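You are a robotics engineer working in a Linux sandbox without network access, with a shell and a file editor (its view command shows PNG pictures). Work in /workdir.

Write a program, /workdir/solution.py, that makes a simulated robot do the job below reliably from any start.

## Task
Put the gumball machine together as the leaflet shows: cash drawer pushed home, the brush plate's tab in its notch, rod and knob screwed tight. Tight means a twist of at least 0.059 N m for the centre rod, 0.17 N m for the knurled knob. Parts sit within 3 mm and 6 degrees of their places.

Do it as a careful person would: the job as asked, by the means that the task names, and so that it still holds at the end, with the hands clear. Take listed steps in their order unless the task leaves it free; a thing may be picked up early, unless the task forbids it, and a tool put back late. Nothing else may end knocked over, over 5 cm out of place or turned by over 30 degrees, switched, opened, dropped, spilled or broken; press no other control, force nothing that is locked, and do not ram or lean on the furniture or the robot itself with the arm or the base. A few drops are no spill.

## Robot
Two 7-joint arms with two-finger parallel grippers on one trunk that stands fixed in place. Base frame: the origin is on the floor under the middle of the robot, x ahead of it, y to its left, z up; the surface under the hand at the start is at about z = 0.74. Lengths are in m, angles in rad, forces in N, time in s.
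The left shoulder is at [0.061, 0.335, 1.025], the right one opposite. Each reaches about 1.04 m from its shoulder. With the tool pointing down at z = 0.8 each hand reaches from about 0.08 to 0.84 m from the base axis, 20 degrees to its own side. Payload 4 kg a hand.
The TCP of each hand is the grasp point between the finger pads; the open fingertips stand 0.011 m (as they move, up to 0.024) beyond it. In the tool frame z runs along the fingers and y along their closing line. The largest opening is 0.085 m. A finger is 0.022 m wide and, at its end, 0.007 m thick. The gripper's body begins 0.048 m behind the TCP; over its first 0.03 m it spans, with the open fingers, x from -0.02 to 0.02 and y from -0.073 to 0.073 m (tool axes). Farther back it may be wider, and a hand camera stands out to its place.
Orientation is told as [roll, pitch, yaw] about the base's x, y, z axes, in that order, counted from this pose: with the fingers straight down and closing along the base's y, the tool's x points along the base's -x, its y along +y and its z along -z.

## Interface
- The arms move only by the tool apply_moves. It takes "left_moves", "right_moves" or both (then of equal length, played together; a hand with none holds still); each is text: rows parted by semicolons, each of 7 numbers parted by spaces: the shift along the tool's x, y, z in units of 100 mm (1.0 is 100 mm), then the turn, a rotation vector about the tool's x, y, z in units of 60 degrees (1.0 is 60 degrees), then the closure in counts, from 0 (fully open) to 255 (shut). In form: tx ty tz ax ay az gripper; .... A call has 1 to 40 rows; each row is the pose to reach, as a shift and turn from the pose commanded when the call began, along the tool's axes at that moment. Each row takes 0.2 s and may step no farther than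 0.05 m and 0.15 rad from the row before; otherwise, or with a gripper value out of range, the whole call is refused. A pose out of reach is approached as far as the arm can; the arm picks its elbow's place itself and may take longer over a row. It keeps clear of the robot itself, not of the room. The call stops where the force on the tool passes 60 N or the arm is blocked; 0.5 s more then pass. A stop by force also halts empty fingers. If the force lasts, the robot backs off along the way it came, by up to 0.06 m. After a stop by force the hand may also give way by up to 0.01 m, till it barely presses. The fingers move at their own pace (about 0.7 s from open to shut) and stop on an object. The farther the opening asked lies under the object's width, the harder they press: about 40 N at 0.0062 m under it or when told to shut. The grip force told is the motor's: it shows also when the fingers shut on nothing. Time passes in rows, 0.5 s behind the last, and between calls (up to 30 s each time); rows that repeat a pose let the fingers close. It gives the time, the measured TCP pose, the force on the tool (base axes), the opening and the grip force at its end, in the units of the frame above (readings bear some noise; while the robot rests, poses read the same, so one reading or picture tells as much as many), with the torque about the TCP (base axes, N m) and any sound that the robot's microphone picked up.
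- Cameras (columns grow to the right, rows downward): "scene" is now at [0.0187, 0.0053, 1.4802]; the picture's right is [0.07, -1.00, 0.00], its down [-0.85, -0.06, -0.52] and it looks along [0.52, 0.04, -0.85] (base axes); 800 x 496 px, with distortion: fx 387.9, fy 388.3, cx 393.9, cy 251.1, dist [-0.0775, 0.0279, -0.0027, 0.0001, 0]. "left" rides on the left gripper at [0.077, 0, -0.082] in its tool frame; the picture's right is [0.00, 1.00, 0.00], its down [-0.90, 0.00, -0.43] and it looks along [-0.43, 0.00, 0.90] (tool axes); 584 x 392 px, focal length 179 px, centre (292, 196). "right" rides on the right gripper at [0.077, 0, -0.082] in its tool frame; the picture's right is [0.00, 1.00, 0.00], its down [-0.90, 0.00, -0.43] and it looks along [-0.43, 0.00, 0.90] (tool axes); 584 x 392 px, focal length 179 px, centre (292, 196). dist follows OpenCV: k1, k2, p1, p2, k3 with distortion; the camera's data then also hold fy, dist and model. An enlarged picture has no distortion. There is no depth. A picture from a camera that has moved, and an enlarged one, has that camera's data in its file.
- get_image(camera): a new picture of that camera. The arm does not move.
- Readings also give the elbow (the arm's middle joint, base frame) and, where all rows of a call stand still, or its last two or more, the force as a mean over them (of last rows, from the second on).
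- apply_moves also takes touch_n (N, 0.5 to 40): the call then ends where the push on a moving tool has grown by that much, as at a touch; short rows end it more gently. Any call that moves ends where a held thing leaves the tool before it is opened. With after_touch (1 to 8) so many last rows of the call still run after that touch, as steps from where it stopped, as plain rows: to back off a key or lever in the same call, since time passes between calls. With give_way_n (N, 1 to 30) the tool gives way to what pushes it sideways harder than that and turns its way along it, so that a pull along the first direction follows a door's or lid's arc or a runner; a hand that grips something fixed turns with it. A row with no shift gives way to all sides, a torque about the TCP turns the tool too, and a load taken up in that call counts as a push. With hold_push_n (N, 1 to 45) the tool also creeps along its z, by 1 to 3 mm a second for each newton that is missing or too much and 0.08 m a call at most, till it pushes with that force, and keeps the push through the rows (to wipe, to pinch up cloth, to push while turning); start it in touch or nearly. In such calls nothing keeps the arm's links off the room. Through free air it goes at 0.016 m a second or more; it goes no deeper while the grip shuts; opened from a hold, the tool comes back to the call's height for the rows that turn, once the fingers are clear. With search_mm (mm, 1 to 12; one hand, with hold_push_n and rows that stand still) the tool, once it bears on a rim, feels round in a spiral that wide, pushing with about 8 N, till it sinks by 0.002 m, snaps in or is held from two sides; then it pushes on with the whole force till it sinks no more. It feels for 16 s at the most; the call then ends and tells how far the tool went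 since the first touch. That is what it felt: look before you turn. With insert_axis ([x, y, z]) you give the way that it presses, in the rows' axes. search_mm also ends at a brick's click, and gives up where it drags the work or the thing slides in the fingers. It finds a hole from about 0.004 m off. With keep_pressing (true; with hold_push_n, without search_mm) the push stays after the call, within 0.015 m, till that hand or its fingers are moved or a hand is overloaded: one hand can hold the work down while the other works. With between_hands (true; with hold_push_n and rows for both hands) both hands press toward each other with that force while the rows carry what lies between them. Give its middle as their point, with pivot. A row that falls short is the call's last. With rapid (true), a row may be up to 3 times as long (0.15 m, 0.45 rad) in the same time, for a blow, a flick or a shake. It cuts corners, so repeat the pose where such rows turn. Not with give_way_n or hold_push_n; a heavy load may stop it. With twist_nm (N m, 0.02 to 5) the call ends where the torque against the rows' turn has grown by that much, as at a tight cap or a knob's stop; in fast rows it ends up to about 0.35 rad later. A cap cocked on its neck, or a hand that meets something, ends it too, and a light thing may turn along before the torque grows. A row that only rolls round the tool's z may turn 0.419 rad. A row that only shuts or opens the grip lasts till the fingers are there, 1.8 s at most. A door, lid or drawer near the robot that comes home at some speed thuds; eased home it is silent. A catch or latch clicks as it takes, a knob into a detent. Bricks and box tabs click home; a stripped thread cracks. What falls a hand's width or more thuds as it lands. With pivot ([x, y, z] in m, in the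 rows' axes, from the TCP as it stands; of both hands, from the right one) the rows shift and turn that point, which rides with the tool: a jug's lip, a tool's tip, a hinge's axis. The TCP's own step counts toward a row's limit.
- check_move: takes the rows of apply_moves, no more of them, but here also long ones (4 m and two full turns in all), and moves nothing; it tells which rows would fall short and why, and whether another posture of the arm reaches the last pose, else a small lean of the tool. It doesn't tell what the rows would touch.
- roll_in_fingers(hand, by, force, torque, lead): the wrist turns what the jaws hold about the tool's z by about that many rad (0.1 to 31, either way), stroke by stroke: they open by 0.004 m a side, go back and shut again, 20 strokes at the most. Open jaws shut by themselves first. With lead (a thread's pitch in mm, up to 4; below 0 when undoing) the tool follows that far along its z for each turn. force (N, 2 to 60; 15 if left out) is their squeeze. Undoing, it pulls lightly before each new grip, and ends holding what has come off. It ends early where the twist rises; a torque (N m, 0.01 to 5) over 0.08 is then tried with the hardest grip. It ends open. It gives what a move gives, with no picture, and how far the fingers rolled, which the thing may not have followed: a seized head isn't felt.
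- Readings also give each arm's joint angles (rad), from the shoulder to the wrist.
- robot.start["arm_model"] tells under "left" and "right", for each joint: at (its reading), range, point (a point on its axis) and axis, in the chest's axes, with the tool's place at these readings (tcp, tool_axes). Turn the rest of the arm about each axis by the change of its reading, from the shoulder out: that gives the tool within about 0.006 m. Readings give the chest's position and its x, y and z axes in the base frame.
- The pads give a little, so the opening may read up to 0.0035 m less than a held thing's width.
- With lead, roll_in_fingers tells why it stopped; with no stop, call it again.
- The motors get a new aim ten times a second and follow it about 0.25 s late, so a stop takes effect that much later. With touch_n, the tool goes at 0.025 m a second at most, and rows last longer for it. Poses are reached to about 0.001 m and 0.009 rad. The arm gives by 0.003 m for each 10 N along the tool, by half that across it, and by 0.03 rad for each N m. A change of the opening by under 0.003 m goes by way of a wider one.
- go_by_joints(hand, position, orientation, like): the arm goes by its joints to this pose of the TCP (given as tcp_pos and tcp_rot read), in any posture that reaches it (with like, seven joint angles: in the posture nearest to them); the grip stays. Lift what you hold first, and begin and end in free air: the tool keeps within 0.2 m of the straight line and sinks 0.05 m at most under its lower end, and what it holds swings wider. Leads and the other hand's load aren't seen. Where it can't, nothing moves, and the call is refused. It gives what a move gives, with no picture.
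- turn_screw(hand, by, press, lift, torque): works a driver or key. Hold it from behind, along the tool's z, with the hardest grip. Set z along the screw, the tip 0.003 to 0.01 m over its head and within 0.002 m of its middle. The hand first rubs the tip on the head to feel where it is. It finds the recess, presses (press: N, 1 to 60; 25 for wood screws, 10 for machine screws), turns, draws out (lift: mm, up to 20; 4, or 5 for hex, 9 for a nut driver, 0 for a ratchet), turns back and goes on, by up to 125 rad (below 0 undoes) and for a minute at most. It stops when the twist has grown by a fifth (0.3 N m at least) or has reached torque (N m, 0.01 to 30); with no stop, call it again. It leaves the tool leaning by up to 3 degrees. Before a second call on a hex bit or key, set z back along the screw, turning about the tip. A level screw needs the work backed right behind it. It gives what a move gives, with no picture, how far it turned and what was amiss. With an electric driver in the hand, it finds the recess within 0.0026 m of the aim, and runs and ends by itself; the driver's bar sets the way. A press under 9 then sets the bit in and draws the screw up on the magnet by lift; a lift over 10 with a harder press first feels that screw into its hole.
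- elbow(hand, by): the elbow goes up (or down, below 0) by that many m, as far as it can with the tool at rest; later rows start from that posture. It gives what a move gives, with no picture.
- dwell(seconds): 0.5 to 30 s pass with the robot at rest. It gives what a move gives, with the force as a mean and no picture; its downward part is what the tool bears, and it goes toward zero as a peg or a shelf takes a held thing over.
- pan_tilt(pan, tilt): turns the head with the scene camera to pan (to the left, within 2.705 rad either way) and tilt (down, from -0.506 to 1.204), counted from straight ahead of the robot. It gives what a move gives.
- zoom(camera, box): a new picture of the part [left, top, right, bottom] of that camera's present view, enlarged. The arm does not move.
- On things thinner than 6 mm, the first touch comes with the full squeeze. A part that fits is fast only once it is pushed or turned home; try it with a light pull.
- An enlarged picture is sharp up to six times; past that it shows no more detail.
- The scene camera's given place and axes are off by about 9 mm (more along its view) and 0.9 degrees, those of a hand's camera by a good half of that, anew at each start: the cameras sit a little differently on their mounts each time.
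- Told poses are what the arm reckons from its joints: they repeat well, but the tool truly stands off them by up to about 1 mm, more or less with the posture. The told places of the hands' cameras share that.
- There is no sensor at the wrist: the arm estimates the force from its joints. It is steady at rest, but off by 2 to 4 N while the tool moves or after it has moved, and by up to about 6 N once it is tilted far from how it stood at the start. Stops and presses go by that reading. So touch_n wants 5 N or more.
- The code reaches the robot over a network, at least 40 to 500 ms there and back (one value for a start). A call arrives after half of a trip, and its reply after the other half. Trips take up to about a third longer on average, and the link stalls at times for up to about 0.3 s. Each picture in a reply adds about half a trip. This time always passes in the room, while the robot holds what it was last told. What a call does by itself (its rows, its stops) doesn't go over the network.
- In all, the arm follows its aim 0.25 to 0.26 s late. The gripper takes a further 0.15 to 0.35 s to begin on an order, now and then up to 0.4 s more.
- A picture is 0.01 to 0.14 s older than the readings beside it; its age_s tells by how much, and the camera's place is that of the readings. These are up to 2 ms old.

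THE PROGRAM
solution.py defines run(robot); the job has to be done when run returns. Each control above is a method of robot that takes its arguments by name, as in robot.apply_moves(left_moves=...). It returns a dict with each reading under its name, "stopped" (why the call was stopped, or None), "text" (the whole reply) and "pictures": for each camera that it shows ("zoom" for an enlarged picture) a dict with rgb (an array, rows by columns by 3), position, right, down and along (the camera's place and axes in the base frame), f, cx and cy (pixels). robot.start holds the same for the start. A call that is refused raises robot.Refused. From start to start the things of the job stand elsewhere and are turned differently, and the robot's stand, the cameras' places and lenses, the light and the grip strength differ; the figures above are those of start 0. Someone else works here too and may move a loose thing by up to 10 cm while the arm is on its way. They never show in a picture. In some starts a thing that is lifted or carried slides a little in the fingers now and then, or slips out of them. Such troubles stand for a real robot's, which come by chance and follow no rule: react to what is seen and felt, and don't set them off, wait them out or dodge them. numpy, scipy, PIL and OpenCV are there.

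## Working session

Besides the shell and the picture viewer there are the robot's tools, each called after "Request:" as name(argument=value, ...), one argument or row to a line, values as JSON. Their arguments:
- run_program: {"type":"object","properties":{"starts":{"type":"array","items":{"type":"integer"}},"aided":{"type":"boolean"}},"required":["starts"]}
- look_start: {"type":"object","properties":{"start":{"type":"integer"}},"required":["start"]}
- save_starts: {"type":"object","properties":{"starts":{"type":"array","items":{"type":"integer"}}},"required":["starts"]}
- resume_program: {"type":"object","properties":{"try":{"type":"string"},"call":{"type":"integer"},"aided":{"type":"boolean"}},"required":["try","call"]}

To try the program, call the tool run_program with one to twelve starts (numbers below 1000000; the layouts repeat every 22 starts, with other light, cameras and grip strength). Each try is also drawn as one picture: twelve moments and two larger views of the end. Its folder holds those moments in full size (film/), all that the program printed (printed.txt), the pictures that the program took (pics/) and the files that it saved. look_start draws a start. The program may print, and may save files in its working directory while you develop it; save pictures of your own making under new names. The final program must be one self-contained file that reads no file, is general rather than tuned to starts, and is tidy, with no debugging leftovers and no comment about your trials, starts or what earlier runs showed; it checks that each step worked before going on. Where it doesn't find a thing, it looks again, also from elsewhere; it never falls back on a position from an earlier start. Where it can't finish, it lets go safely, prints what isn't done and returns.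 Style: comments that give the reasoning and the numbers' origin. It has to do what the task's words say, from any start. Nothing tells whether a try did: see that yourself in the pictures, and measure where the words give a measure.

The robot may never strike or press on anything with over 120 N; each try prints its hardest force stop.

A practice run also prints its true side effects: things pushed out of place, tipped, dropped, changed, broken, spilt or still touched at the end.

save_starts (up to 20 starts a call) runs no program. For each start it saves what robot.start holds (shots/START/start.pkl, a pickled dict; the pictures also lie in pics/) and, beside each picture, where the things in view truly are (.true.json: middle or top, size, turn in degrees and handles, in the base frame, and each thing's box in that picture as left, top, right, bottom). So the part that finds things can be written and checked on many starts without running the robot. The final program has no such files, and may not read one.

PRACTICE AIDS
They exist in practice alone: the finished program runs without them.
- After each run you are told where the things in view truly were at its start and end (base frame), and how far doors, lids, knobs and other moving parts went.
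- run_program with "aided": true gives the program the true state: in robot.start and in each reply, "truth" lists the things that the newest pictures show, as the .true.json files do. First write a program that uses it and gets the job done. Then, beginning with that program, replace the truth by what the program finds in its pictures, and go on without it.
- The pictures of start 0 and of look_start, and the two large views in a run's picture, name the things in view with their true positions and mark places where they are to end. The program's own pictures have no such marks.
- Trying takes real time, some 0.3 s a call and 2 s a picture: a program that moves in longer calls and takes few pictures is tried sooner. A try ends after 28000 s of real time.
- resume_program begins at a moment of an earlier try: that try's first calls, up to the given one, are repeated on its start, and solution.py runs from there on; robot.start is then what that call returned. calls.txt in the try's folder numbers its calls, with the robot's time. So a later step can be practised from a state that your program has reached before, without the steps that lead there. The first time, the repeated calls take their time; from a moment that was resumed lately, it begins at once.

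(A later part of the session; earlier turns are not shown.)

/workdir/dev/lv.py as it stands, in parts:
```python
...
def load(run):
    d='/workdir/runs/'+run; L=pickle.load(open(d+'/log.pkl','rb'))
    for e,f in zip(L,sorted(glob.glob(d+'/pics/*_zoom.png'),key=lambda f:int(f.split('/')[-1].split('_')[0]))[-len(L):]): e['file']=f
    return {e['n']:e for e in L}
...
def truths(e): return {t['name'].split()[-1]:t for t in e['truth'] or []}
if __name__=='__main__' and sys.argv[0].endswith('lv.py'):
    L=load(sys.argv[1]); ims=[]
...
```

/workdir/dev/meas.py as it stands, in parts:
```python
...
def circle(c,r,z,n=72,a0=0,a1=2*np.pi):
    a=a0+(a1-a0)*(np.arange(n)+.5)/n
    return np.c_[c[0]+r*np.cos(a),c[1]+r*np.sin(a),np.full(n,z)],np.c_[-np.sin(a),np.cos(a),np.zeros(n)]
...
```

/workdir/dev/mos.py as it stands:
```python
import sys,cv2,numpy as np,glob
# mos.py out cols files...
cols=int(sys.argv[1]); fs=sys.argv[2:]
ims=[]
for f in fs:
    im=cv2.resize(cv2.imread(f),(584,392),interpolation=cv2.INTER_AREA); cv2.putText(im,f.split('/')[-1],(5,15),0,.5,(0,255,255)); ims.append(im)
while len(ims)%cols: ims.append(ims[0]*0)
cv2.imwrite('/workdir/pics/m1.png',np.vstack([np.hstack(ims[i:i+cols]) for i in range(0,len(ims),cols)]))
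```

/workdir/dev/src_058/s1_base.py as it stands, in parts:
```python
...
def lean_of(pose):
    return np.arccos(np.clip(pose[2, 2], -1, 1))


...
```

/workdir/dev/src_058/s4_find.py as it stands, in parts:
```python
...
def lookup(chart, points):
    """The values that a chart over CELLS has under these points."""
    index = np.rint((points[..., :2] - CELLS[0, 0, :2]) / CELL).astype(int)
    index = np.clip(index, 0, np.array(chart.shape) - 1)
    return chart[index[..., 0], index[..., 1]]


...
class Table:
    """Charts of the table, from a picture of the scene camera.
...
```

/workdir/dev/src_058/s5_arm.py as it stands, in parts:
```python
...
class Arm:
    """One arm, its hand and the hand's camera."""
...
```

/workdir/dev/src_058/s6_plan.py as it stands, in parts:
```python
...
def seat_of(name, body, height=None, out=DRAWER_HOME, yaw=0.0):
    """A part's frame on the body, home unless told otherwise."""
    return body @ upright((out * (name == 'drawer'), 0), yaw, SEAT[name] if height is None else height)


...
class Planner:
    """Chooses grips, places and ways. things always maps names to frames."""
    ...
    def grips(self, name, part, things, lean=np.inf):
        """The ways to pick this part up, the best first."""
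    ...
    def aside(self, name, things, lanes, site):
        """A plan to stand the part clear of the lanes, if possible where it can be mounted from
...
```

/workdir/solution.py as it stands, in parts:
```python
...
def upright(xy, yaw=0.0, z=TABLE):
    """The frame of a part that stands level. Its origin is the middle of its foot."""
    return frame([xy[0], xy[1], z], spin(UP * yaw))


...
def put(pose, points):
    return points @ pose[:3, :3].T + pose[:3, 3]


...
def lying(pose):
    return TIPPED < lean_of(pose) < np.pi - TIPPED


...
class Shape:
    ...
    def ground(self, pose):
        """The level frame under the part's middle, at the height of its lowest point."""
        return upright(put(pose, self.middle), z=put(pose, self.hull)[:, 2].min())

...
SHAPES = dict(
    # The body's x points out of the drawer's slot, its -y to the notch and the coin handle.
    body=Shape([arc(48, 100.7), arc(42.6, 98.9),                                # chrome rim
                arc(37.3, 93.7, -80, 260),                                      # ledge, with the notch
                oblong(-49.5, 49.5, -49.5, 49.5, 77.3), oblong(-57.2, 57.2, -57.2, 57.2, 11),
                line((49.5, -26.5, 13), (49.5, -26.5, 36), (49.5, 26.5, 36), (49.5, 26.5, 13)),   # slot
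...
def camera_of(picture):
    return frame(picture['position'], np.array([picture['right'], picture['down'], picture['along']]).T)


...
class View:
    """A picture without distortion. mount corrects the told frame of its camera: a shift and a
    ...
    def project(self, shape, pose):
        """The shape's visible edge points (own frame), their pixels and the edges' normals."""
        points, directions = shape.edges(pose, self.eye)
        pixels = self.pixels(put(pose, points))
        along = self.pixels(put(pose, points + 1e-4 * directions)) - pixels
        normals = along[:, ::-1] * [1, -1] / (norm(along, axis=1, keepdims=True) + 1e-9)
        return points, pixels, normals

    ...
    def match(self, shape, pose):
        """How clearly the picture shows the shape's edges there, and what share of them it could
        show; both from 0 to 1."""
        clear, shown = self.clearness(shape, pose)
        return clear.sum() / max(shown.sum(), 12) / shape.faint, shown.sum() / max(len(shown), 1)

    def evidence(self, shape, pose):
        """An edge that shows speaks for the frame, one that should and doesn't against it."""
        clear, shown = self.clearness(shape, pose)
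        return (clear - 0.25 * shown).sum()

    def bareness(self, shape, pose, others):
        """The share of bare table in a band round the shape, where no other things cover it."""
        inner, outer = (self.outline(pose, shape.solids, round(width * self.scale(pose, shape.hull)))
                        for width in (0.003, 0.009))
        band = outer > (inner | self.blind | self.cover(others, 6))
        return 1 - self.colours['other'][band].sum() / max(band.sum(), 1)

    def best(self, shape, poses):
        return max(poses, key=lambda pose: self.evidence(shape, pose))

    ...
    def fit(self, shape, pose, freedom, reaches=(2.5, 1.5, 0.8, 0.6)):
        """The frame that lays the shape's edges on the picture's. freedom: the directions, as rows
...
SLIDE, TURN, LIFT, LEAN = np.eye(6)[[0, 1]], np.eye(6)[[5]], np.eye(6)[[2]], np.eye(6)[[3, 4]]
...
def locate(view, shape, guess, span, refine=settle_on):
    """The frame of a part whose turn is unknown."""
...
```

```bash
cd /workdir; sed -n 160,466p src/s8_job.py
```

```text
            self.doubt(name, plan.goal)

    def shift_body(self, site):
        """Drags the body by its post. The pads can't be trusted with all its 18 N, and only keep it
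        from tipping if the way is within 35 degrees of their closing line."""
        body = self.things['body']
        shift = site[:3, 3] - body[:3, 3]
        plans = []
        for plan in self.planner.grips('body', body, self.things):
            poses = [shifted(plan.grip, shift / 2), shifted(plan.grip, shift), backed(shifted(plan.grip, shift), BACK)]
            cost = self.planner.price(plan.arm, poses, hand_lumps(GRIPS['body'].opening), without(self.things, 'body'))
            plans.append(plan._replace(cost=plan.cost + cost + 3 * (unit(plan.grip[3]) @ shift / norm(shift)) ** 2))
        plan = best_of(plans)
        if not plan:
            raise Setback('no hand can move the body', 'body')
        arm = plan.arm
        self.grasp('body', plan)
        arm.exit = []
        lift = 0.007 * UP       # the arm gives by this, and bears half the weight
        start = shifted(arm.pose, lift)
        for goal in [start, *between(start, shifted(start, site[:3, 3] - self.things['body'][:3, 3]), 0.025, 1)]:
            arm.move(goal, speed=0.03)
            if arm.real[2] > goal[2]:       # as the body tips, its post rises
                break
        arm.move(shifted(arm.pose, -lift), speed=0.03)
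        self.note('body', site)
        self.let_go(arm)
        if not self.inspect('body', site):
            raise Setback('the body has not arrived', 'body')

    def prepare(self):
        """Brings the body where the hands can work on it, and clears the drawer's way."""
        site, lanes, blockers = self.planner.site(without(self.things, *self.mounted))
        self.done = []      # a drawer that is in already has to be checked again
        if blockers:
            self.set_aside(blockers[0], lanes, site)
        elif apart(site, self.things['body']) > MM:
            self.shift_body(site)
        else:
            self.site = site

    # ------------------------------------------------------------ mounting

    def sight(self, arm, name, *hovers):
        """Carries the part near one of these hovering frames, and measures it and what it goes onto.
        Returns the body's frame, centred on that."""
        base = BASE.get(name, 'body')
        shape, known = MOUNTED[base], self.things[base]
        poses = [arm.pose_for(hover, arm.held) for hover in hovers]
        self.go(arm, self.planner.sighting(arm, poses, base, self.things))
        self.look_in_hand(arm)
        view = arm.view(surroundings(shape, known, 0.008))
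        view.focus(known, without(self.things, name))
        view.hidden |= arm.shadow(view, arm.tool)
        seen = settle_on(view, shape, known, 0.006, np.inf if base == 'rod' else 0.06)
        if view.match(shape, seen)[0] < LIKELY:
            raise Setback('the machine is no longer where it was', 'body')
        if base == 'body':
            self.note('body', seen)
        return upright(seen[:2, 3], yaw_of(self.things['body']))

    def pass_ledge(self, arm, seat):
        """Lowers the part till it just brushes its ledge, and moves it about there while it sinks
        by 2 mm. Pressed harder on the ledge, it would tip in the fingers."""
        height, moves = LEDGES[arm.load]
        stops = [seat @ upright((x, y), turn, height - depth)
                 for (x, y, turn), depth in zip(moves, np.linspace(-0.0005, 0.0015, len(moves)))]
        if self.lower(arm, stops[0], RUN_UP.get(arm.load, np.inf), beyond=0) < DEEP:
            poses = [arm.pose_for(stop, arm.held) for stop in stops]
            arm.play([pose for a, b in zip(poses, poses[1:]) for pose in between(a, b, 1, 0.02)])

    def put_on(self, name, plan):
        """Lowers the held part over the machine's axis till it is seated, or bears on its thread."""
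        arm, yaw = plan.arm, yaw_of(plan.goal) - yaw_of(self.things['body'])
        # A plate that has jammed has turned in the fingers, which its camera can't always see.
        for _ in range(1 if name == 'plate' else 3):
            base = self.sight(arm, name, seat_of(name, self.things['body'], HOVER[name], yaw=yaw))
            if name == 'knob' and not self.coaxial(arm):
                raise Setback('the knob sits askew in the fingers')
            hover, seat = arm.pose_for(seat_of(name, base, HOVER[name], yaw=yaw), arm.held), landing_of(name, base, yaw)
            self.go(arm, hover)
            arm.exit = [hover]
            if name in LEDGES:
                self.pass_ledge(arm, seat)
            short = self.lower(arm, seat, RUN_UP.get(name, np.inf))
            if short > DEEP and name not in LEDGES:
                arm.press([arm.pose] * 2, 6, search_mm=3)
                short = (arm.tool @ arm.held)[2, 3] - seat[2, 3]
            if short < DEEP:
                self.things[name] = seat
                self.mounted.append(name)
                return
            arm.leave()
        raise Setback(f'the {name} does not go down')

    @staticmethod
    def coaxial(arm):
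        """Whether the held part would run true when the wrist turns, and is still well in the grip."""
        grip = GRIPS[arm.load]
        off = put(arm.held, grip.low * UP) - fingertip(grip.width) * UP
        return norm(off[:2]) < 0.0012 and abs(off[2]) < 0.008 and arm.held[2, 2] < -np.cos(0.03)

    def sits_right(self, arm, name):
        """Whether this arm's camera shows the part level on its seat."""
        shape, seat = MOUNTED[name], self.things[name]
        view = arm.view(surroundings(shape, seat, 0.01))
        view.focus(seat, self.things)
        level = settle_on(view, shape, seat, 0.003, np.inf if name == 'rod' else 0.1)
        if view.match(shape, level)[0] < SURE or loosened(view, shape, level) is not level:
            return False
        self.things[name] = level
        return True

    def check(self, arm, name):
        """Looks at a mounted part from the hand that has let go of it and, in doubt, from elsewhere."""
        top = put(self.things[name], SHAPES[name].height * UP)
        if not (arm and self.sits_right(arm, name) or self.sits_right(self.look_at(top), name)):
            raise Setback(f'the {name} does not sit right', name)

    def screw(self, arm, name):
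        """Turns a part home with the fingers. It is tight when the twist is reached twice, and
        the second time without turning further."""
        home = seat_of(name, upright(arm.pose[:2]))
        arm.exit = [shifted(arm.pose, BACK * UP)]
        left, twist = 2 * np.pi * THREAD[name] / PITCH, TWIST[name]
        seated = was_tight = False
        for _ in range(13):
            # A light grip lets the part centre itself, but on a seated one it may slip unnoticed.
            rolled, stopped = arm.roll(3, 60, twist) if seated else arm.roll(14, 15, twist)
            tight = 'twist' in stopped
            if tight and was_tight and rolled < 0.2:
                arm.release(GRIPS[name].opening)
                arm.leave()
                self.things[name] = home
                return
            if seated and not tight:        # a weak grip may not hold the whole reserve
                twist = max(0.9 * twist, 0.8 * TWIST[name])
            left -= rolled
            seated, was_tight = bool(stopped) or left < 0, tight
            # The hand lags behind the sinking part and may lose it, so it goes on from the home height.
            if arm.opening < GRIPS[name].width:
                arm.set_fingers(GRIPS[name].opening)
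            if arm.move(grip_pose(name, home, arm.pose[3], 0), speed=0.02, touch=2 * TOUCH):
                break
        raise Setback(f'the {name} does not get tight')

    def regrip(self, name):
        """Takes hold of a part that stands on its thread, from straight above."""
        plan = self.planner.screwing(name, self.things)
        if not plan:
            raise Setback(f'no hand can turn the {name}', 'body')
        self.grasp(name, plan)
        return plan.arm

    def put_drawer_in(self, arm):
        """Lands the drawer's end on the plinth's lip, and slides it in as far as the hand can."""
        name = 'drawer'
        for lift in (0.0005, 0.0015, -0.0005):      # the slot is 2.4 mm higher than the drawer
            # From before the slot the camera has little of the body in view; from over it, most.
            body = self.sight(arm, name, *(seat_of(name, self.things['body'], height, out) for height, out in
                                           ((0.05, DRAWER_CLEAR), (HOVER['wheel'], 0.05), (HOVER['wheel'], 0))))
            clear, over, lip, inside = (
                arm.pose_for(seat_of(name, body, height, out), arm.held)
                for height, out in ((HOVER[name], DRAWER_CLEAR), (HOVER[name], DRAWER_LIP),
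                                    (SEAT[name] + lift, DRAWER_LIP), (SEAT[name] + lift, DRAWER_IN)))
            self.go(arm, clear)
            arm.exit = [clear]
            if not arm.move(over, speed=0.025, touch=TOUCH + 2):
                arm.move(lip, speed=0.02)
                arm.exit = [lip, clear]
                arm.move(inside, speed=0.02, touch=TOUCH + 2)
            if norm((arm.real - inside)[:2]) < 0.008:
                self.things[name] = seat_of(name, body, out=DRAWER_IN)
                self.mounted.append(name)
                return
            arm.leave()
        raise Setback('the drawer does not go in')

    def drawer_gap(self, arm):
        """How far the drawer stands out, from a picture of it and the body."""
        body = self.things['body']
        front = MOUNTED['drawer']
        view = arm.view(np.r_[surroundings(SHAPES['body'], body, 0.005),
                              put(seat_of('drawer', body, out=DRAWER_IN + 0.01), front.hull)])
        body = settle_on(view, SHAPES['body'], body, 0.006, 0.06)
        home = seat_of('drawer', body)
        drawer = view.search(front, [home], np.arange(-0.003, 0.045, MM)[:, None] * home[:3, 0], MM)
        drawer = view.fit(front, drawer, SLIDE)
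        if min(view.match(SHAPES['body'], body)[0], view.match(front, drawer)[0]) < LIKELY:
            raise Setback('the drawer does not show in the body', 'body')
        self.note('body', body)
        self.things['drawer'] = drawer
        return (drawer - home)[:3, 3] @ home[:3, 0]

    def push_drawer_home(self):
        """Pushes the drawer's handle with shut fingertips, till a picture shows no gap."""
        plan = self.planner.pushing(self.things)
        if not plan:
            raise Setback('no hand can push the drawer', 'body')
        arm, planned = plan.arm, self.things['body']
        for beyond in (0.0005, 0.0015, 0.003, None):
            arm.set_fingers(0.085)
            gap = self.drawer_gap(self.look_at(put(planned, np.array([0.07, 0, 0.03])), [arm]))
            if gap < DEEP:
                return
            if beyond is None:
                raise Setback('the drawer does not go home')
            out = self.things['body'][:3, 0]
            end = pose_of(self.things['body'] @ np.linalg.inv(planned) @ tool_frame(plan.grip), plan.grip[3])
            start = shifted(end, (gap + 0.008) * out)
            arm.set_fingers(0)
            self.go(arm, shifted(start, 0.06 * UP))
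            arm.exit = [arm.pose]
            if arm.move(start, speed=0.025, touch=TOUCH + 2):
                raise Setback('the fingers met something before the drawer', 'body')
            arm.exit = [start, *arm.exit]
            arm.move(shifted(end, -beyond * out), speed=0.012, touch=TOUCH + 3)
            arm.leave()

    def mount(self, name):
        """Takes the next step with this part."""
        arm, part = None, self.things[name]
        if name not in self.mounted:
            plan = self.planner.direct(name, part, self.things) if lean_of(part) < TIPPED else None
            if not plan:
                self.set_aside(name, np.zeros((0, 5)), self.things['body'])
                return
            arm = plan.arm
            self.pick(name, plan)
            if name == 'drawer':
                self.put_drawer_in(arm)
            else:
                self.put_on(name, plan)
            if name not in THREAD or not self.coaxial(arm):
                self.let_go(arm)
        if name in THREAD:
            arm = arm if arm and arm.load else self.regrip(name)
            self.screw(arm, name)
        if name == 'drawer':
            self.push_drawer_home()
        else:
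            self.check(arm, name)
        self.done.append(name)

    # ------------------------------------------------------------ the whole

    def step(self):
        self.survey()
        if self.scene_error:
            for arm in self.arms:
                if not arm.calibrated:
                    self.calibrate(arm)
            self.calibrate_scene()
        # Till the wheel covers its post, a body that has been moved can be brought back.
        elif self.site is None or len(self.mounted) < 2 and apart(self.site, self.things['body']) > 0.015:
            self.prepare()
        else:
            self.mount(ORDER[len(self.done)])

    def free_hands(self):
        """Backs out, and sets down what is held."""
        for arm in self.arms:
            if arm.load in ('body', *self.mounted):
                self.let_go(arm)
            elif arm.load:
                arm.leave()
                self.put_back(arm)
            elif arm.exit or arm.closure == 255:
                arm.set_fingers(min(arm.opening + 0.012, 0.085))
                arm.leave()

    def work(self):
        setbacks = 0
        for _ in range(40 + SETBACKS):
            try:
                self.free_hands()
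                if len(self.done) == len(ORDER):
                    self.park()
                    return
                self.step()
            except self.failures as setback:
                print(f'Trying again: {setback}.')
                if getattr(setback, 'lost', None):
                    self.doubt(setback.lost, setback.dropped)
                setbacks += 1
                if setbacks > SETBACKS:
                    break
        raise GiveUp('too many steps have failed')

    def retire(self):
        """Sets down what is held and takes the hands away, as far as that is possible."""
        for _ in range(3):
            with suppress(*self.failures):
                self.free_hands()
                self.park()
                return
        print('The hands could not be cleared.')


def run(robot):
    job = Job(robot)
    try:
        job.work()
        print('The gumball machine is put together.')
    except GiveUp as reason:
        print(f'Giving up: {reason}. Not done: {", ".join(ORDER[len(job.done):])}.')
        job.retire()
```

```bash
cd /workdir; cat src/s5_arm.py; sed -n 1,107p src/s1_base.py
```

```text
# ---------------------------------------------------------------- the arms
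# A hand's pose is (x, y, z, heading, tilt, cant). With no tilt and cant the fingers point down,
# and the heading is the way from the TCP to the hand's camera. A tilt swings the fingers toward
# the camera's side, a cant sideways. Changing the heading alone keeps a held part level.

UPPER_ARM, FOREARM, HAND = 0.4208, 0.3143, 0.3095   # from the arm's model
STRETCH = 0.718                                     # shoulder to wrist; the straight arm has 0.735
PLAIN_POSTURE = [0, 0.24, 0, 1.2, 0, 1.0, 0]        # the joints of a parked arm with none twisted
OVERTURN = np.diag([-1.0, 1, -1])                   # the tool's axes when its told turn is zero


def tool_frame(pose):
    c, s = np.cos(pose[3]), np.sin(pose[3])
    return frame(pose[:3], np.array([[c, s, 0], [s, -c, 0], [0, 0, -1]]) @ spin([pose[5], pose[4], 0]))


def pose_of(tool, heading):
    """The pose of this tool frame, with its heading within half a turn of the given one."""
    heading += wrap(np.arctan2(tool[1, 0] + tool[0, 1], tool[0, 0] - tool[1, 1]) - heading)
    level = tool_frame([0, 0, 0, heading, 0, 0])
    cant, tilt, _ = Rotation.from_matrix(level[:3, :3].T @ tool[:3, :3]).as_rotvec()
    return np.r_[tool[:3, 3], heading, tilt, cant]


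def shifted(pose, shift):
    return np.r_[pose[:3] + shift, pose[3:]]


def backed(pose, distance):
    """The pose, drawn back along the fingers."""
    return shifted(pose, -distance * tool_frame(pose)[:3, 2])


def look_pose(point, heading, tilt, height):
    """The pose, this high over the point, whose camera has the point clear of the fingers:
    0.27 rad from their direction."""
    camera = 0.077 * np.array([np.cos(tilt), np.sin(tilt)]) + 0.082 * np.array([-np.sin(tilt), np.cos(tilt)])
    ahead = camera[0] + (height + camera[1]) * np.tan(tilt - 0.27)
    return np.r_[point - ahead * unit(heading) + height * UP, heading, tilt, 0]


def between(a, b, step, turn):
    """Even steps from pose a to pose b, without a."""
    count = max(1, int(np.ceil(max(norm((b - a)[:3]) / step, norm((b - a)[3:]) / turn))))
    return [a + (b - a) * (i + 1) / count for i in range(count)]


def closure_for(opening):
    """A count of closure is 0.335 mm."""
    return int(np.clip(round((0.0853 - opening) / 0.000335), 0, 255))


def fingertip(opening):
    """How far the fingertips stand beyond the TCP. They swing on links 57 mm long."""
    return np.sqrt(0.05715 ** 2 - (opening / 2 - 0.0055) ** 2) - 0.0324


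def finger_solids(opening):
    """What of the hand its camera sees: pads, fingers, links and palm, in the tool's frame."""
    half, tip = opening / 2 / MM, fingertip(opening) / MM
    right = [corners(-12, 12, half - 1.2, half + 8, tip - 38, tip + 0.5),
             corners(-14, 14, half + 5, half + 19, tip - 60, tip - 17),
             np.r_[corners(-20, 20, half - 1, half + 32, tip - 44, tip - 42), corners(-20, 20, 5, 75, -62, -58)]]
    return [solid * MM for solid in (*right, *(solid * [1, -1, 1] for solid in right),
                                     corners(-38, 38, -40, 40, -85, -48))]


def hand_lumps(opening):
    """The hand as lumps (x, y, z, level radius, half height) in the tool's frame."""
    half, tip = opening / 2 / MM, fingertip(opening) / MM
    right = [(6, half + 4, tip - 6, 7), (-6, half + 4, tip - 6, 7), (0, half + 8, tip - 28, 13),
             (0, half + 14, tip - 55, 20), (0, 53, -58, 21), (0, 22, -68, 21), (52, 22, -150, 26)]
    middle = [(0, 0, -116, 39), (0, 0, -170, 48), (0, 0, -240, 50),     # palm and wrist
              (90, 0, -94, 20), (62, 0, -95, 16), (-38, 0, -98, 18)]    # camera, bracket, plug
    lumps = np.array(right + [(x, -y, z, r) for x, y, z, r in right] + middle) * MM
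    return lumps[:, [0, 1, 2, 3, 3]]


class Arm:
    """One arm, its hand and the hand's camera."""

    def __init__(self, robot, side):
        self.robot, self.side = robot, side
        self.sign = 1 if side == 'left' else -1
        self.shoulder = np.array([0.061, 0.335 * self.sign, 1.025])
        # High, and out of the scene camera's view and the other arm's way.
        self.parking = np.array([0.67, 0.32 * self.sign, 1.24, 0, 0.7, 0])
        self.take_over(robot.start)
        self.closure = 0
        self.whole_picture = robot.start['pictures'][side]
        self.camera = np.linalg.inv(self.tool) @ camera_of(self.whole_picture)
        self.mount = np.zeros(6)
        self.calibrated = False
        self.load = None            # the name of the part in the fingers,
        self.held = None            # and its frame in the tool's
        self.exit = []              # the poses that lead out of a tight place

    def read(self, reply):
        turn = Rotation.from_euler('xyz', reply[self.side + '_tcp_rot']).as_matrix()
        self.tool = frame(reply[self.side + '_tcp_pos'], turn @ OVERTURN)
        self.opening, self.joints = reply[self.side + '_opening'], np.array(reply[self.side + '_joint angles'])
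        self.real = pose_of(self.tool, self.pose[3])

    def follow(self):
        """After a stop or a push, the commanded pose has followed the hand."""
        self.pose, self.marks = self.real, np.zeros((0, 6))

    def take_over(self, reply):
        """Goes on from a pose that no rows have led to. The last joint is mid-range when the camera
        is on the far side, so it tells how the heading is wound."""
        place, last_joint = reply[self.side + '_tcp_pos'], reply[self.side + '_joint angles'][6]
        self.pose = np.r_[place, self.azimuth(place) - self.sign * last_joint, 0, 0]
        self.read(reply)
        self.follow()

    def reckon(self):
        """Rows count from the commanded pose, which is not told. After a stop it is known only from
        one reading, and 5 mrad there are 3 mm after a long way. So the poses since then are fitted
        to their readings at rest, each as six marks round the TCP."""
        marks = 0.13 * np.r_[np.eye(3), -np.eye(3)]     # here 3 mrad weigh as much as 0.4 mm
        self.marks = np.r_[self.marks, np.c_[put(tool_frame(self.pose), marks), put(self.tool, marks)]]
        middle = self.marks.mean(axis=0)
        aimed, reached = np.hsplit(self.marks - middle, 2)
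        turn = Rotation.align_vectors(reached, aimed)[0].as_matrix()
        change = frame(middle[3:] - turn @ middle[:3], turn)
        self.marks[:, :3] = put(change, self.marks[:, :3])
        self.pose = pose_of(change @ tool_frame(self.pose), self.pose[3])

    def parked(self):
        return norm(self.pose - self.parking) < 0.02

    def untwist(self):
        """An arm may begin with its shoulder half a turn round and bent backward. Rows keep it so,
        and it then can't swing across. Parked, it has room to change its posture."""
        if abs(self.joints - PLAIN_POSTURE).max() > 1.2:
            turn = Rotation.from_matrix(tool_frame(self.parking)[:3, :3] @ OVERTURN).as_euler('xyz')
            with suppress(self.robot.Refused):      # it may still do as it is
                self.take_over(self.robot.go_by_joints(hand=self.side, position=self.parking[:3].tolist(),
                                                       orientation=turn.tolist(), like=PLAIN_POSTURE))

    def azimuth(self, point):
        return np.arctan2(point[1] - self.shoulder[1], point[0] - self.shoulder[0])

    def pose_for(self, part, held):
        """The pose that brings a part, held so, to this frame."""
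        return pose_of(part @ np.linalg.inv(held), self.azimuth(part[:3, 3]))

    def wrist(self, pose):
        """The wrist as seen from the shoulder, and the least and greatest level distance that it
        can have at its height. Nearer in, the upper arm would stand upright and flip over."""
        wrist = backed(pose, HAND)[:3] - self.shoulder
        least = UPPER_ARM * np.sin(0.2) + np.sqrt(max(
            FOREARM ** 2 - (UPPER_ARM * np.cos(0.2) - wrist[2]) ** 2, 0.2 ** 2))
        return wrist, least, np.sqrt(max(STRETCH ** 2 - wrist[2] ** 2, least ** 2))

    def reaches(self, pose):
        """Whether the arm takes this pose with some way left in every joint."""
        wrist, least, most = self.wrist(pose)
        azimuth = np.arctan2(wrist[1], wrist[0])
        if not least - MM <= norm(wrist[:2]) <= most + MM or abs(pose[3] - azimuth) > 2.55:
            return False
        slope = np.arctan2(wrist[2], norm(wrist[:2])) - np.arccos(
            (FOREARM ** 2 + wrist @ wrist - UPPER_ARM ** 2) / (2 * FOREARM * norm(wrist)))
        ahead, _, up = tool_frame(pose)[:3, 2] @ spin(azimuth * UP) @ spin([0, -slope, 0])
        # The hand has to hang under the forearm's line: on its way across, the wrist would flip over.
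        return up < -0.1 and 0.3 < np.arccos(np.clip(ahead, -1, 1)) < 1.95

    def in_reach(self, pose):
        """The pose, shifted toward the shoulder or away from it as far as the reach demands."""
        wrist, least, most = self.wrist(pose)
        distance = norm(wrist[:2])
        return shifted(pose, wrist * [1, 1, 0] * (np.clip(distance, least, most) / distance - 1))

    def play(self, poses, **options):
        """One row for each pose. Returns why the arm stopped short, or None."""
        while poses:
            # A call has 40 rows at most, and its turns stay under half a turn to be unambiguous.
            count = next((i for i, pose in enumerate(poses[:40]) if abs(pose[3] - self.pose[3]) > 2.8), 40)
            batch, poses = poses[:count], poses[count:]
            back = np.linalg.inv(tool_frame(self.pose))
            rows = []
            for pose in batch:
                change = back @ tool_frame(pose)
                row = np.r_[change[:3, 3] * 10, Rotation.from_matrix(change[:3, :3]).as_rotvec() * 3 / np.pi]
                rows.append(' '.join(f'{value:.5f}' for value in row) + f' {self.closure}')
            reply = self.robot.apply_moves(**{self.side + '_moves': ';'.join(rows)}, **options)
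            self.read(reply)
            self.pose, stopped, off = batch[-1], reply['stopped'], self.real - batch[-1]
            # A load or a push bends the arm by some mm; much more than that is a fault.
            if not stopped and 'hold_push_n' not in options and (norm(off[:3]) > 0.02 or norm(off[3:]) > 0.08):
                stopped = 'it fell short'
            if stopped or 'hold_push_n' in options:
                self.follow()
            if self.load and 'left the tool' in (stopped or ''):
                self.read(self.robot.dwell(seconds=1))      # the fingers close on what is left
            if self.load and self.opening < GRIPS[self.load].width / 3:
                name, self.load = self.load, None
                raise Setback(f'the {name} has slipped out of the fingers', name, self.tool @ self.held)
            if stopped:
                return stopped
        return None

    def move(self, *goals, speed=0.15, touch=0):
        """Goes straight from goal to goal. With touch (N), returns whether it met something."""
        poses = [self.pose]
        for goal in goals:
            poses += between(poses[-1], goal, speed * 0.2, 0.13)
        stopped = self.play(poses[1:], **({'touch_n': touch} if touch else {}))
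        if stopped and not touch:
            raise Setback(f'the {self.side} arm was stopped: {stopped}')
        return bool(stopped)

    def leave(self):
        """Backs out of a tight place."""
        way, self.exit = self.exit, []
        self.move(*way, speed=0.08)

    def press(self, poses, force, **options):
        """Plays these poses while it pushes straight down."""
        down = [round(float(value), 4) for value in -self.tool[2, :3]]
        self.play(poses, hold_push_n=force, insert_axis=down, **options)

    def set_fingers(self, opening):
        self.closure = closure_for(opening)
        self.play([self.pose])

    def release(self, opening):
        self.load = None
        self.set_fingers(opening)

    def roll(self, angle, squeeze, twist):
        """Screws in with the fingers. Returns how far they turned, and why they stopped, if they did."""
        self.load = None
        reply = self.robot.roll_in_fingers(hand=self.side, by=angle, force=squeeze, torque=twist, lead=PITCH / MM)
        self.take_over(reply)
        self.closure = closure_for(self.opening)
        return abs(reply['fingers rolled']), reply['stopped'] or ''

    def view(self, points):
        """An enlarged picture of these points. The camera's frame is taken from the hand's at
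        rest, so that what is measured in it goes with the poses that the hand is sent to."""
        self.read(self.robot.dwell(seconds=0.5))
        self.reckon()
        told = self.tool @ self.camera
        box = zoom_box(self.whole_picture, told @ frame(self.mount[:3], spin(self.mount[3:])), points)
        view = View(self.robot.zoom(camera=self.side, box=box)['pictures']['zoom'], told, self.mount)
        view.hidden = view.blind = view.outline(self.tool, finger_solids(self.opening))
        return view

    def shadow(self, view, tool):
        """A mask of what the held part hides in a view, with the tool at this frame."""
        return view.outline(tool @ self.held, SHAPES[self.load].solids if self.load != 'globe' else [])

    def would_see(self, pose, shape, place):
        """The share of a shape's edges that would show past fingers and load from this pose."""
        tool = tool_frame(pose)
        view = View(self.whole_picture, tool @ self.camera, self.mount)
        view.hidden = view.outline(tool, finger_solids(self.opening)) | self.shadow(view, tool)
        return view.sample(1 - view.hidden, view.project(shape, place)[1]).mean()

"""Puts the gumball machine together.

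The leaflet's order is drawer, wheel, brush plate, rod, globe, top ring, lid, knob.

Seeing:   every part is a small model of its edges. The scene camera finds the parts roughly.
          The hand cameras, whose mounts are first measured on a part, fit the edges to a few
          tenths of a millimetre: on the table, in the fingers and on the machine.
Planning: for each part a hand, a grip and a way are chosen that are in reach and clear of the
          other things. Where there is none, the part is first set down at a better place. The
          body is brought nearer if a hand could not work over it.
Mounting: parts go on by touch. Depth and a picture have to agree that a part is home before
          the next one is fetched.
Mishaps:  a part that has been moved, or has slipped out of the fingers, is looked for again. If
          it has tipped over, it is stood up before it is mounted.

Lengths are in m and angles in rad, but for the part models, which are in mm.
"""
from collections import namedtuple
from contextlib import suppress
from copy import copy
from functools import cached_property
from itertools import product

import cv2
import numpy as np
from scipy.optimize import least_squares
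from scipy.spatial.transform import Rotation

TABLE = 0.740       # height of the table top
MM = 0.001
UP = np.array([0.0, 0.0, 1.0])
LEVEL = 0.045       # a part that leans less counts as level: under half of the 6 degrees allowed
TIPPED = 0.6        # one that leans more has tipped over
norm = np.linalg.norm


class Setback(Exception):
    """A step has failed, and may be tried again after a new look. lost: a thing whose place is no
    longer known. dropped: its last frame, if it may have fallen or tipped from there."""

    def __init__(self, text, lost=None, dropped=None):
        super().__init__(text)
        self.lost, self.dropped = lost, dropped


class GiveUp(Exception):
    """The job cannot go on."""


def wrap(angle, period=2 * np.pi):
    return (angle + period / 2) % period - period / 2


def unit(angle):
    """The level direction at this angle (or directions, at these angles)."""
    return np.stack([np.cos(angle), np.sin(angle), np.zeros_like(angle)], axis=-1)


def spin(rotvec):
    return cv2.Rodrigues(np.asarray(rotvec, float))[0]


def frame(origin, axes):
    result = np.eye(4)
    result[:3, :3], result[:3, 3] = axes, origin
    return result


def upright(xy, yaw=0.0, z=TABLE):
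    """The frame of a part that stands level. Its origin is the middle of its foot."""
    return frame([xy[0], xy[1], z], spin(UP * yaw))


def moved(pose, change):
    """The frame, shifted by change[:3] and turned about its origin by change[3:] (base axes)."""
    return frame(pose[:3, 3] + change[:3], spin(change[3:]) @ pose[:3, :3])


def turned(pose, point, rotvec):
    """The frame, turned about this point."""
    return frame(point, spin(rotvec)) @ frame(-point, np.eye(3)) @ pose


def put(pose, points):
    return points @ pose[:3, :3].T + pose[:3, 3]


def yaw_of(pose):
    return np.arctan2(pose[1, 0] - pose[0, 1], pose[0, 0] + pose[1, 1])


def lean_of(pose):
    return np.arccos(np.clip(pose[2, 2], -1, 1))


def lying(pose):
    return TIPPED < lean_of(pose) < np.pi - TIPPED


def apart(a, b):
    """The level distance between two frames."""
    return norm(a[:2, 3] - b[:2, 3])


def corners(x0, x1, y0, y1, z0, z1):
    return np.array(list(product((x0, x1), (y0, y1), (z0, z1))), float)
```

```bash
cd /workdir; cat runs/059_start203/pics/315_zoom.json | head -c 900; echo; cat > dev/g1.py <<'EOF'
import sys,json,pickle,time; sys.path.insert(0,'/workdir')
from solution import *
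from PIL import Image
np.set_printoptions(precision=3,suppress=True)
def pic(n,run='059_start203',kind='zoom'):
    p=f'/workdir/runs/{run}/pics/{n:03d}_{kind}'
    j=json.load(open(p+'.json')); j['rgb']=np.array(Image.open(p+'.png').convert('RGB'))
    return j
def view_of(n,**k):
    p=pic(n,**k); return View(p,camera_of(p),np.zeros(6))
def draw(view,shape,pose,name):
    im=view.rgb.copy(); im=cv2.resize(im,None,fx=2,fy=2)
    for q in view.project(shape,pose)[1]: cv2.circle(im,(int(2*q[0]),int(2*q[1])),1,(255,0,0),-1)
    Image.fromarray(im).save('/workdir/pics/'+name)
if __name__=='__main__':
    shape=SHAPES['globe']
    for n in (315,405):
        view=view_of(n); ground=upright((0.732,0.493))
        out=[]
        for rest in shape.rests:
            pose=locate(view,shape,ground@rest,0.03)
            if lying(pose):
                leans = np.c_[np.zeros((2, 3)), pose[:3, :2].T]
                pose=view.fit(shape, pose, np.r_[SLIDE, LIFT, leans], (4, 2.5, 1.5, 0.8))
            print(n,put(pose,shape.middle),pose[:3,2],np.round(view.match(shape,pose),2),round(view.evidence(shape,pose),1),round(view.bareness(shape,pose,{}),2)); out.append(pose)
        b=view.best(shape,out); draw(view,shape,b,f'g{n}.png'); pickle.dump(b,open(f'/workdir/dev/g{n}.pkl','wb'))
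EOF
python3 dev/g1.py; python3 dev/mos.py 2 pics/g315.png pics/g405.png
```

```text
{"position": [0.6672, 0.456, 1.049], "right": [0.8163, -0.5776, 0.0032], "down": [-0.5765, -0.8152, -0.0547], "along": [0.0343, 0.0429, -0.9985], "f": 322.4, "cx": 227.3, "cy": 294.9, "age_s": 0.05}
315 [0.743 0.491 0.796] [0. 0. 1.] [0.28 1.  ] -7.5 0.0
315 [0.744 0.493 0.799] [0.455 0.845 0.282] [0.32 1.  ] 1.0 0.0
315 [0.732 0.487 0.797] [-0.998  0.069 -0.008] [0.38 1.  ] 13.4 0.0
315 [0.735 0.488 0.794] [-0.908  0.209 -0.364] [0.52 1.  ] 39.5 0.0
315 [0.734 0.488 0.792] [-0.802  0.213 -0.558] [0.64 1.  ] 68.1 0.0
405 [0.744 0.491 0.796] [0. 0. 1.] [0.28 1.  ] -7.7 0.0
405 [0.742 0.492 0.801] [0.453 0.841 0.297] [0.32 1.  ] 1.0 0.0
405 [0.733 0.487 0.8  ] [-0.994  0.11  -0.026] [0.39 1.  ] 15.5 0.0
405 [0.735 0.488 0.794] [-0.917  0.222 -0.332] [0.51 1.  ] 36.7 0.0
405 [0.734 0.488 0.792] [-0.805  0.207 -0.557] [0.63 1.  ] 66.3 0.0
```

View /workdir/pics/m1.png

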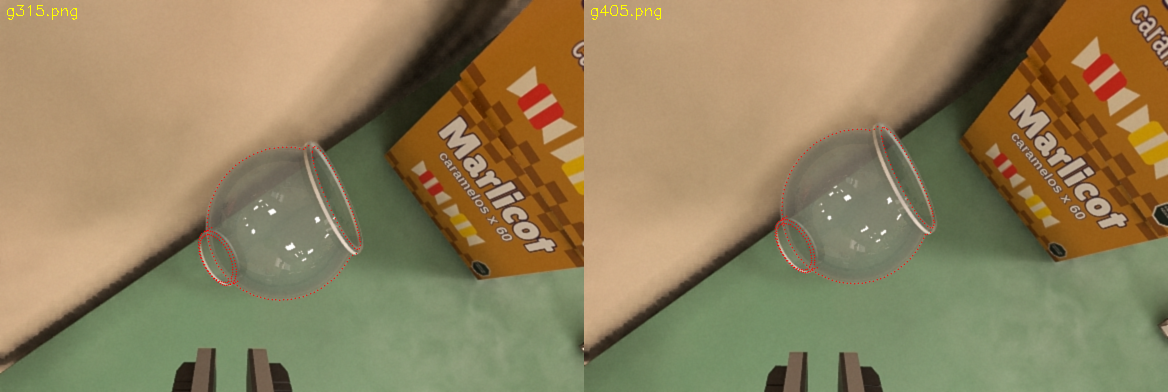

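```bash
cd /workdir; ls shots | head -30 | tr '\n' ' '; cat > dev/g2.py <<'EOF'
import sys; sys.path.insert(0,'/workdir/dev')
from g1 import *
import glob
def tab(view,new):
    smooth = cv2.GaussianBlur(view.channels, (0, 0), 1.2)
    g = -smooth[..., 1] / 2 - smooth[..., 2]
    if new: g=g*(smooth[...,1]<0.1)
    return np.median(smooth[g > 0.7 * np.percentile(g, 97)], axis=0)
for n in (298,302,312,315,405,408):
    v=view_of(n); print(n,tab(v,0),tab(v,1))
class R: pass
r=R(); r.start=pickle.load(open(sorted(glob.glob('/workdir/shots/*/start.pkl'))[0],'rb'))
arms=[Arm(r,s) for s in ('left','right')]
body=upright((0.525,-0.001),np.radians(-59))
things=dict(body=body,block=upright((0.705,-0.081)),ring=upright((0.817,-0.007)),lid=upright((0.75,-0.261)),knob=upright((0.556,-0.163)))
for n in ('drawer','wheel','plate','rod'): things[n]=seat_of(n,body)
g=pickle.load(open('/workdir/dev/g315.pkl','rb'))
table=Table(view_of(312),{**things,'globe':g}); P=Planner(arms,table)
print('room at globe',lookup(table.room,put(g,SHAPES['globe'].middle)),'grips',len(P.grips('globe',g,{**things,'globe':g})))
for rest in SHAPES['globe'].rests[1:]:
  for xy in ((0.68,0.25),(0.55,0.35)):
    row=[]
    for yaw in np.arange(12)*np.pi/6:
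        p=upright(xy,yaw)@rest; T={**things,'globe':p}
        gr=P.grips('globe',p,T); pl=P.aside('globe',T,np.zeros((0,5)),body) if gr else None
        row.append('%d:%s'%(len(gr),'-' if not pl else '%.1f'%lean_of(pl.goal)))
    print(round(lean_of(rest),2),xy,' '.join(row),flush=True)
EOF
timeout 280 python3 dev/g2.py
```

```text
0 1 10 11 2 3 4 5 51 52 6 66 67 68 69 7 70 71 72 73 74 75 76 77 8 88 89 9 90 91 298 [ 4.807 -0.374 -0.231] [ 4.812 -0.378 -0.226]
302 [ 5.025 -0.302 -0.27 ] [ 5.025 -0.302 -0.27 ]
312 [ 4.818 -0.379 -0.232] [ 4.824 -0.384 -0.228]
315 [ 4.48   0.879 -1.038] [ 4.93  -0.255 -0.263]
405 [ 4.481  0.863 -1.022] [ 4.926 -0.261 -0.262]
408 [ 4.691 -0.247 -0.274] [ 4.931 -0.245 -0.251]
room at globe 0.0175752 grips 0
1.27 (0.68, 0.25) 1:1.3 2:1.3 4:0.0 6:0.0 8:0.0 3:0.0 3:0.0 9:0.0 9:0.0 6:0.0 2:1.3 1:1.3
1.27 (0.55, 0.35) 3:0.0 3:0.0 6:0.0 4:0.0 6:0.0 4:0.0 2:0.0 6:0.0 10:0.0 10:0.0 8:0.0 4:0.0
1.59 (0.68, 0.25) 0:- 2:1.6 2:1.6 4:0.0 6:0.0 1:1.6 5:0.0 6:0.0 5:0.0 8:0.0 2:1.6 0:-
1.59 (0.55, 0.35) 1:1.6 1:1.6 2:1.6 2:1.6 2:1.6 2:1.6 3:0.0 4:0.0 9:0.0 10:0.0 6:0.0 2:0.0
1.9 (0.68, 0.25) 0:- 0:- 0:- 2:1.9 4:0.0 1:1.9 4:0.0 2:1.9 2:1.9 5:0.0 0:- 0:-
1.9 (0.55, 0.35) 1:1.9 1:1.9 2:1.9 0:- 2:1.9 0:- 2:0.0 2:0.0 7:0.0 6:0.0 2:1.9 1:1.9
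2.16 (0.68, 0.25) 0:- 0:- 0:- 0:- 2:2.2 0:- 1:0.0 3:2.2 3:2.2 3:0.0 0:- 0:-
2.16 (0.55, 0.35) 0:- 0:- 0:- 0:- 0:- 0:- 1:0.0 1:2.2 4:0.0 4:2.2 2:2.2 0:-
```

```bash
cd /workdir; cat > dev/g3.py <<'EOF'
import sys,glob,json,numpy as np
np.set_printoptions(precision=2,suppress=True)
d='/workdir/runs/'+sys.argv[1]; a,b=int(sys.argv[2]),int(sys.argv[3])
L=[l.split() for l in open(d+'/calls.txt')]
fs=sorted(glob.glob(d+'/pics/*_zoom.json'),key=lambda f:int(f.split('/')[-1].split('_')[0]))
k=0; prev=0; line=''
for l in L:
    n,t=int(l[0]),float(l[1])
    if l[-1]=='zoom':
        j=json.load(open(fs[k])); k+=1
        if a<=n<=b:
            r=np.array(j['right']); print(line,'|',n,'pos',np.array(j['position']),'head %.2f'%np.arctan2(r[0],-r[1]),'along',np.array(j['along']))
        line=''
    elif l[-1]!='dwell': line+=' %s%.1f'%(l[-1][0],t-prev)
    prev=t
EOF
python3 dev/g3.py 060_start213 0 215 | cut -c1-170; echo; python3 dev/g3.py 059_start203 440 470;python3 dev/g3.py 059_start203 350 375
```

```text
 a5.2 a2.9 a5.4 a3.0 p1.4 g0.5 | 7 pos [0.03 0.01 1.49] head 0.10 along [ 0.66  0.07 -0.75]
 a10.8 | 10 pos [0.7  0.07 1.04] head -0.40 along [-0.18  0.07 -0.98]
 a4.5 | 13 pos [ 0.7  -0.15  1.04] head -0.64 along [-0.15  0.12 -0.98]
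 a3.2 | 16 pos [ 0.54 -0.29  1.04] head -0.92 along [-0.12  0.16 -0.98]
 a6.1 | 19 pos [0.55 0.26 1.04] head -0.15 along [-0.19  0.03 -0.98]
 a4.7 | 22 pos [ 0.56 -0.1   1.04] head -0.71 along [-0.15  0.13 -0.98]
 a4.1 | 25 pos [0.53 0.06 1.04] head -0.53 along [-0.17  0.09 -0.98]
 a4.9 | 28 pos [0.56 0.4  1.04] head 0.13 along [-0.19 -0.02 -0.98]
 a4.2 | 31 pos [0.74 0.27 1.05] head -0.10 along [-0.19  0.02 -0.98]
 a4.7 | 34 pos [ 0.51 -0.02  1.04] head -0.67 along [-0.15  0.12 -0.98]
 a5.9 | 37 pos [0.57 0.28 0.9 ] head -0.11 along [-0.43  0.05 -0.9 ]
 a9.1 | 40 pos [0.52 0.31 0.9 ] head 1.89 along [ 0.13 -0.41 -0.9 ]
 a9.2 a5.4 | 44 pos [0.52 0.25 0.9 ] head -2.11 along [ 0.22  0.37 -0.9 ]
 a7.3 | 47 pos [0.62 0.36 1.04] head -0.12 along [-0.43  0.05 -0.9 ]
 a3.7 | 50 pos [0.6  0.18 1.04] head -0.12 along [-0.43  0.05 -0.9 ]
 a4.1 | 53 pos [0.57 0.28 0.9 ] head -0.12 along [-0.43  0.05 -0.9 ]
 a7.4 a5.9 | 57 pos [ 0.58 -0.07  0.9 ] head 0.47 along [-0.38 -0.2  -0.9 ]
 a9.6 | 60 pos [ 0.52 -0.06  0.9 ] head 2.47 along [ 0.34 -0.26 -0.9 ]
 a9.7 a5.1 | 64 pos [ 0.55 -0.12  0.9 ] head -1.53 along [-0.02  0.43 -0.9 ]
 a8.2 | 67 pos [0.58 0.03 1.04] head 0.48 along [-0.38 -0.2  -0.9 ]
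 a4.0 | 70 pos [ 0.66 -0.13  1.04] head 0.47 along [-0.38 -0.2  -0.9 ]
 a4.5 | 73 pos [ 0.58 -0.07  0.9 ] head 0.47 along [-0.38 -0.2  -0.9 ]
 a7.6 | 75 pos [0.03 0.01 1.49] head 0.10 along [ 0.66  0.07 -0.75]
 | 76 pos [0.03 0.01 1.49] head 0.10 along [ 0.66  0.07 -0.75]
 a5.3 a6.6 | 80 pos [0.58 0.12 0.92] head 0.72 along [-0.32 -0.29 -0.9 ]
 a1.7 a3.5 a2.3 a1.5 a1.9 | 87 pos [0.55 0.22 0.88] head 0.85 along [-0.29 -0.32 -0.9 ]
 a2.4 a2.8 a1.6 a1.9 a6.9 | 93 pos [0.03 0.01 1.49] head 0.10 along [ 0.66  0.07 -0.75]
 a4.3 a4.7 | 97 pos [ 0.71 -0.    1.01] head -1.29 along [-0.12  0.41 -0.9 ]
 a1.7 a3.5 a1.8 a1.3 a1.7 a1.7 a1.9 a1.7 a1.7 a1.4 a1.5 a2.1 a3.3 | 112 pos [0.59 0.05 1.04] head -0.49 along [-0.17  0.09 -0.98]
 a7.7 | 114 pos [0.03 0.01 1.49] head 0.10 along [ 0.66  0.07 -0.75]
 a4.2 a5.3 | 118 pos [0.67 0.06 1.01] head 0.04 along [-0.43 -0.02 -0.9 ]
 a1.9 a3.6 a1.7 a1.3 a1.7 a1.7 a1.4 a1.5 a1.9 a2.8 | 130 pos [0.59 0.02 1.04] head 0.58 along [-0.16 -0.11 -0.98]
 a7.8 | 132 pos [0.03 0.01 1.49] head 0.10 along [ 0.66  0.07 -0.75]
 | 133 pos [0.03 0.01 1.49] head 0.10 along [ 0.66  0.07 -0.75]
 a2.9 a9.0 a3.1 | 138 pos [ 0.54 -0.08  0.94] head 2.77 along [ 0.27 -0.11 -0.96]
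 a1.5 a3.5 a1.8 a1.5 a8.2 a2.7 | 146 pos [ 0.54 -0.14  0.9 ] head -0.20 along [-0.28  0.06 -0.96]
 a2.5 a2.8 a1.6 a1.9 a5.8 | 152 pos [0.03 0.01 1.49] head 0.10 along [ 0.66  0.07 -0.75]
 a2.5 a6.7 | 156 pos [ 0.55 -0.15  0.93] head -0.19 along [-0.42  0.08 -0.9 ]
 a1.6 a3.6 a1.7 a1.5 a8.5 | 163 pos [0.6  0.03 0.98] head -2.30 along [ 0.29  0.32 -0.9 ]
 | 165 pos [0.6  0.03 0.98] head -2.30 along [ 0.29  0.32 -0.9 ]
 a3.2 a1.5 a1.3 a3.7 a1.6 a2.0 a2.0 a6.3 | 175 pos [0.64 0.07 1.04] head -0.43 along [-0.18  0.08 -0.98]
 a2.5 a5.0 a3.5 a4.0 a2.3 a1.9 a4.9 | 184 pos [0.64 0.07 1.04] head -0.43 along [-0.18  0.08 -0.98]
 a5.0 | 186 pos [0.03 0.01 1.49] head 0.10 along [ 0.66  0.07 -0.75]
 a3.1 a5.1 | 190 pos [0.62 0.27 0.93] head -0.12 along [-0.43  0.05 -0.9 ]
 a1.7 a3.7 a2.3 a1.7 a4.2 | 197 pos [ 0.63 -0.01  0.99] head -0.53 along [-0.37  0.22 -0.9 ]
 | 199 pos [ 0.63 -0.01  0.99] head -0.53 along [-0.37  0.22 -0.9 ]
 a1.9 a4.9 a1.5 a2.1 | 205 pos [ 0.65 -0.02  1.01] head -0.53 along [-0.37  0.22 -0.9 ]
 a5.6 | 207 pos [0.03 0.01 1.49] head 0.10 along [ 0.66  0.07 -0.75]
 a2.3 a5.2 | 211 pos [0.59 0.35 0.92] head -1.00 along [-0.23  0.36 -0.9 ]

 a13.5 a3.9 | 442 pos [0.66 0.44 1.05] head 0.95 along [ 0.03  0.04 -1.  ]
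 a12.6 | 445 pos [0.81 0.3  1.04] head -0.04 along [-0.19  0.   -0.98]
 a9.0 | 448 pos [ 0.51 -0.31  1.04] head -0.96 along [-0.11  0.16 -0.98]
 a12.7 a3.7 | 452 pos [ 0.71 -0.3   1.04] head 0.05 along [-0.19 -0.01 -0.98]
 a7.0 a4.1 | 456 pos [0.81 0.39 1.05] head 0.89 along [ 0.16  0.19 -0.97]
 a13.6 a1.1 a2.0 a3.2 | 461 pos [0.03 0.01 1.49] head 0.10 along [ 0.66  0.07 -0.75]
 a29.3 | 464 pos [0.51 0.1  1.04] head -0.49 along [-0.17  0.09 -0.98]
 a9.4 | 467 pos [0.71 0.1  1.04] head -0.36 along [-0.18  0.07 -0.98]
 a6.8 | 470 pos [0.51 0.3  1.04] head 0.62 along [-0.15 -0.11 -0.98]
 a10.9 | 351 pos [0.77 0.4  1.04] head 0.09 along [-0.19 -0.02 -0.98]
 a6.0 | 354 pos [0.67 0.44 1.05] head 0.93 along [ 0.04  0.05 -1.  ]
 a5.9 | 357 pos [0.8  0.4  1.04] head 0.09 along [-0.19 -0.02 -0.98]
 a6.8 a4.0 | 361 pos [ 0.83 -0.3   1.05] head 0.04 along [ 0.05 -0.   -1.  ]
 a10.7 | 364 pos [ 0.82 -0.19  1.05] head -0.60 along [ 0.21 -0.14 -0.97]
 a7.1 | 367 pos [ 0.8  -0.25  1.05] head 0.12 along [ 0.25  0.03 -0.97]
 a7.0 | 370 pos [ 0.78 -0.35  1.04] head -0.71 along [-0.15  0.12 -0.98]
 a8.6 | 372 pos [0.03 0.01 1.49] head 0.10 along [ 0.66  0.07 -0.75]
 a29.1 | 375 pos [0.67 0.45 1.05] head 0.95 along [ 0.03  0.05 -1.  ]
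```

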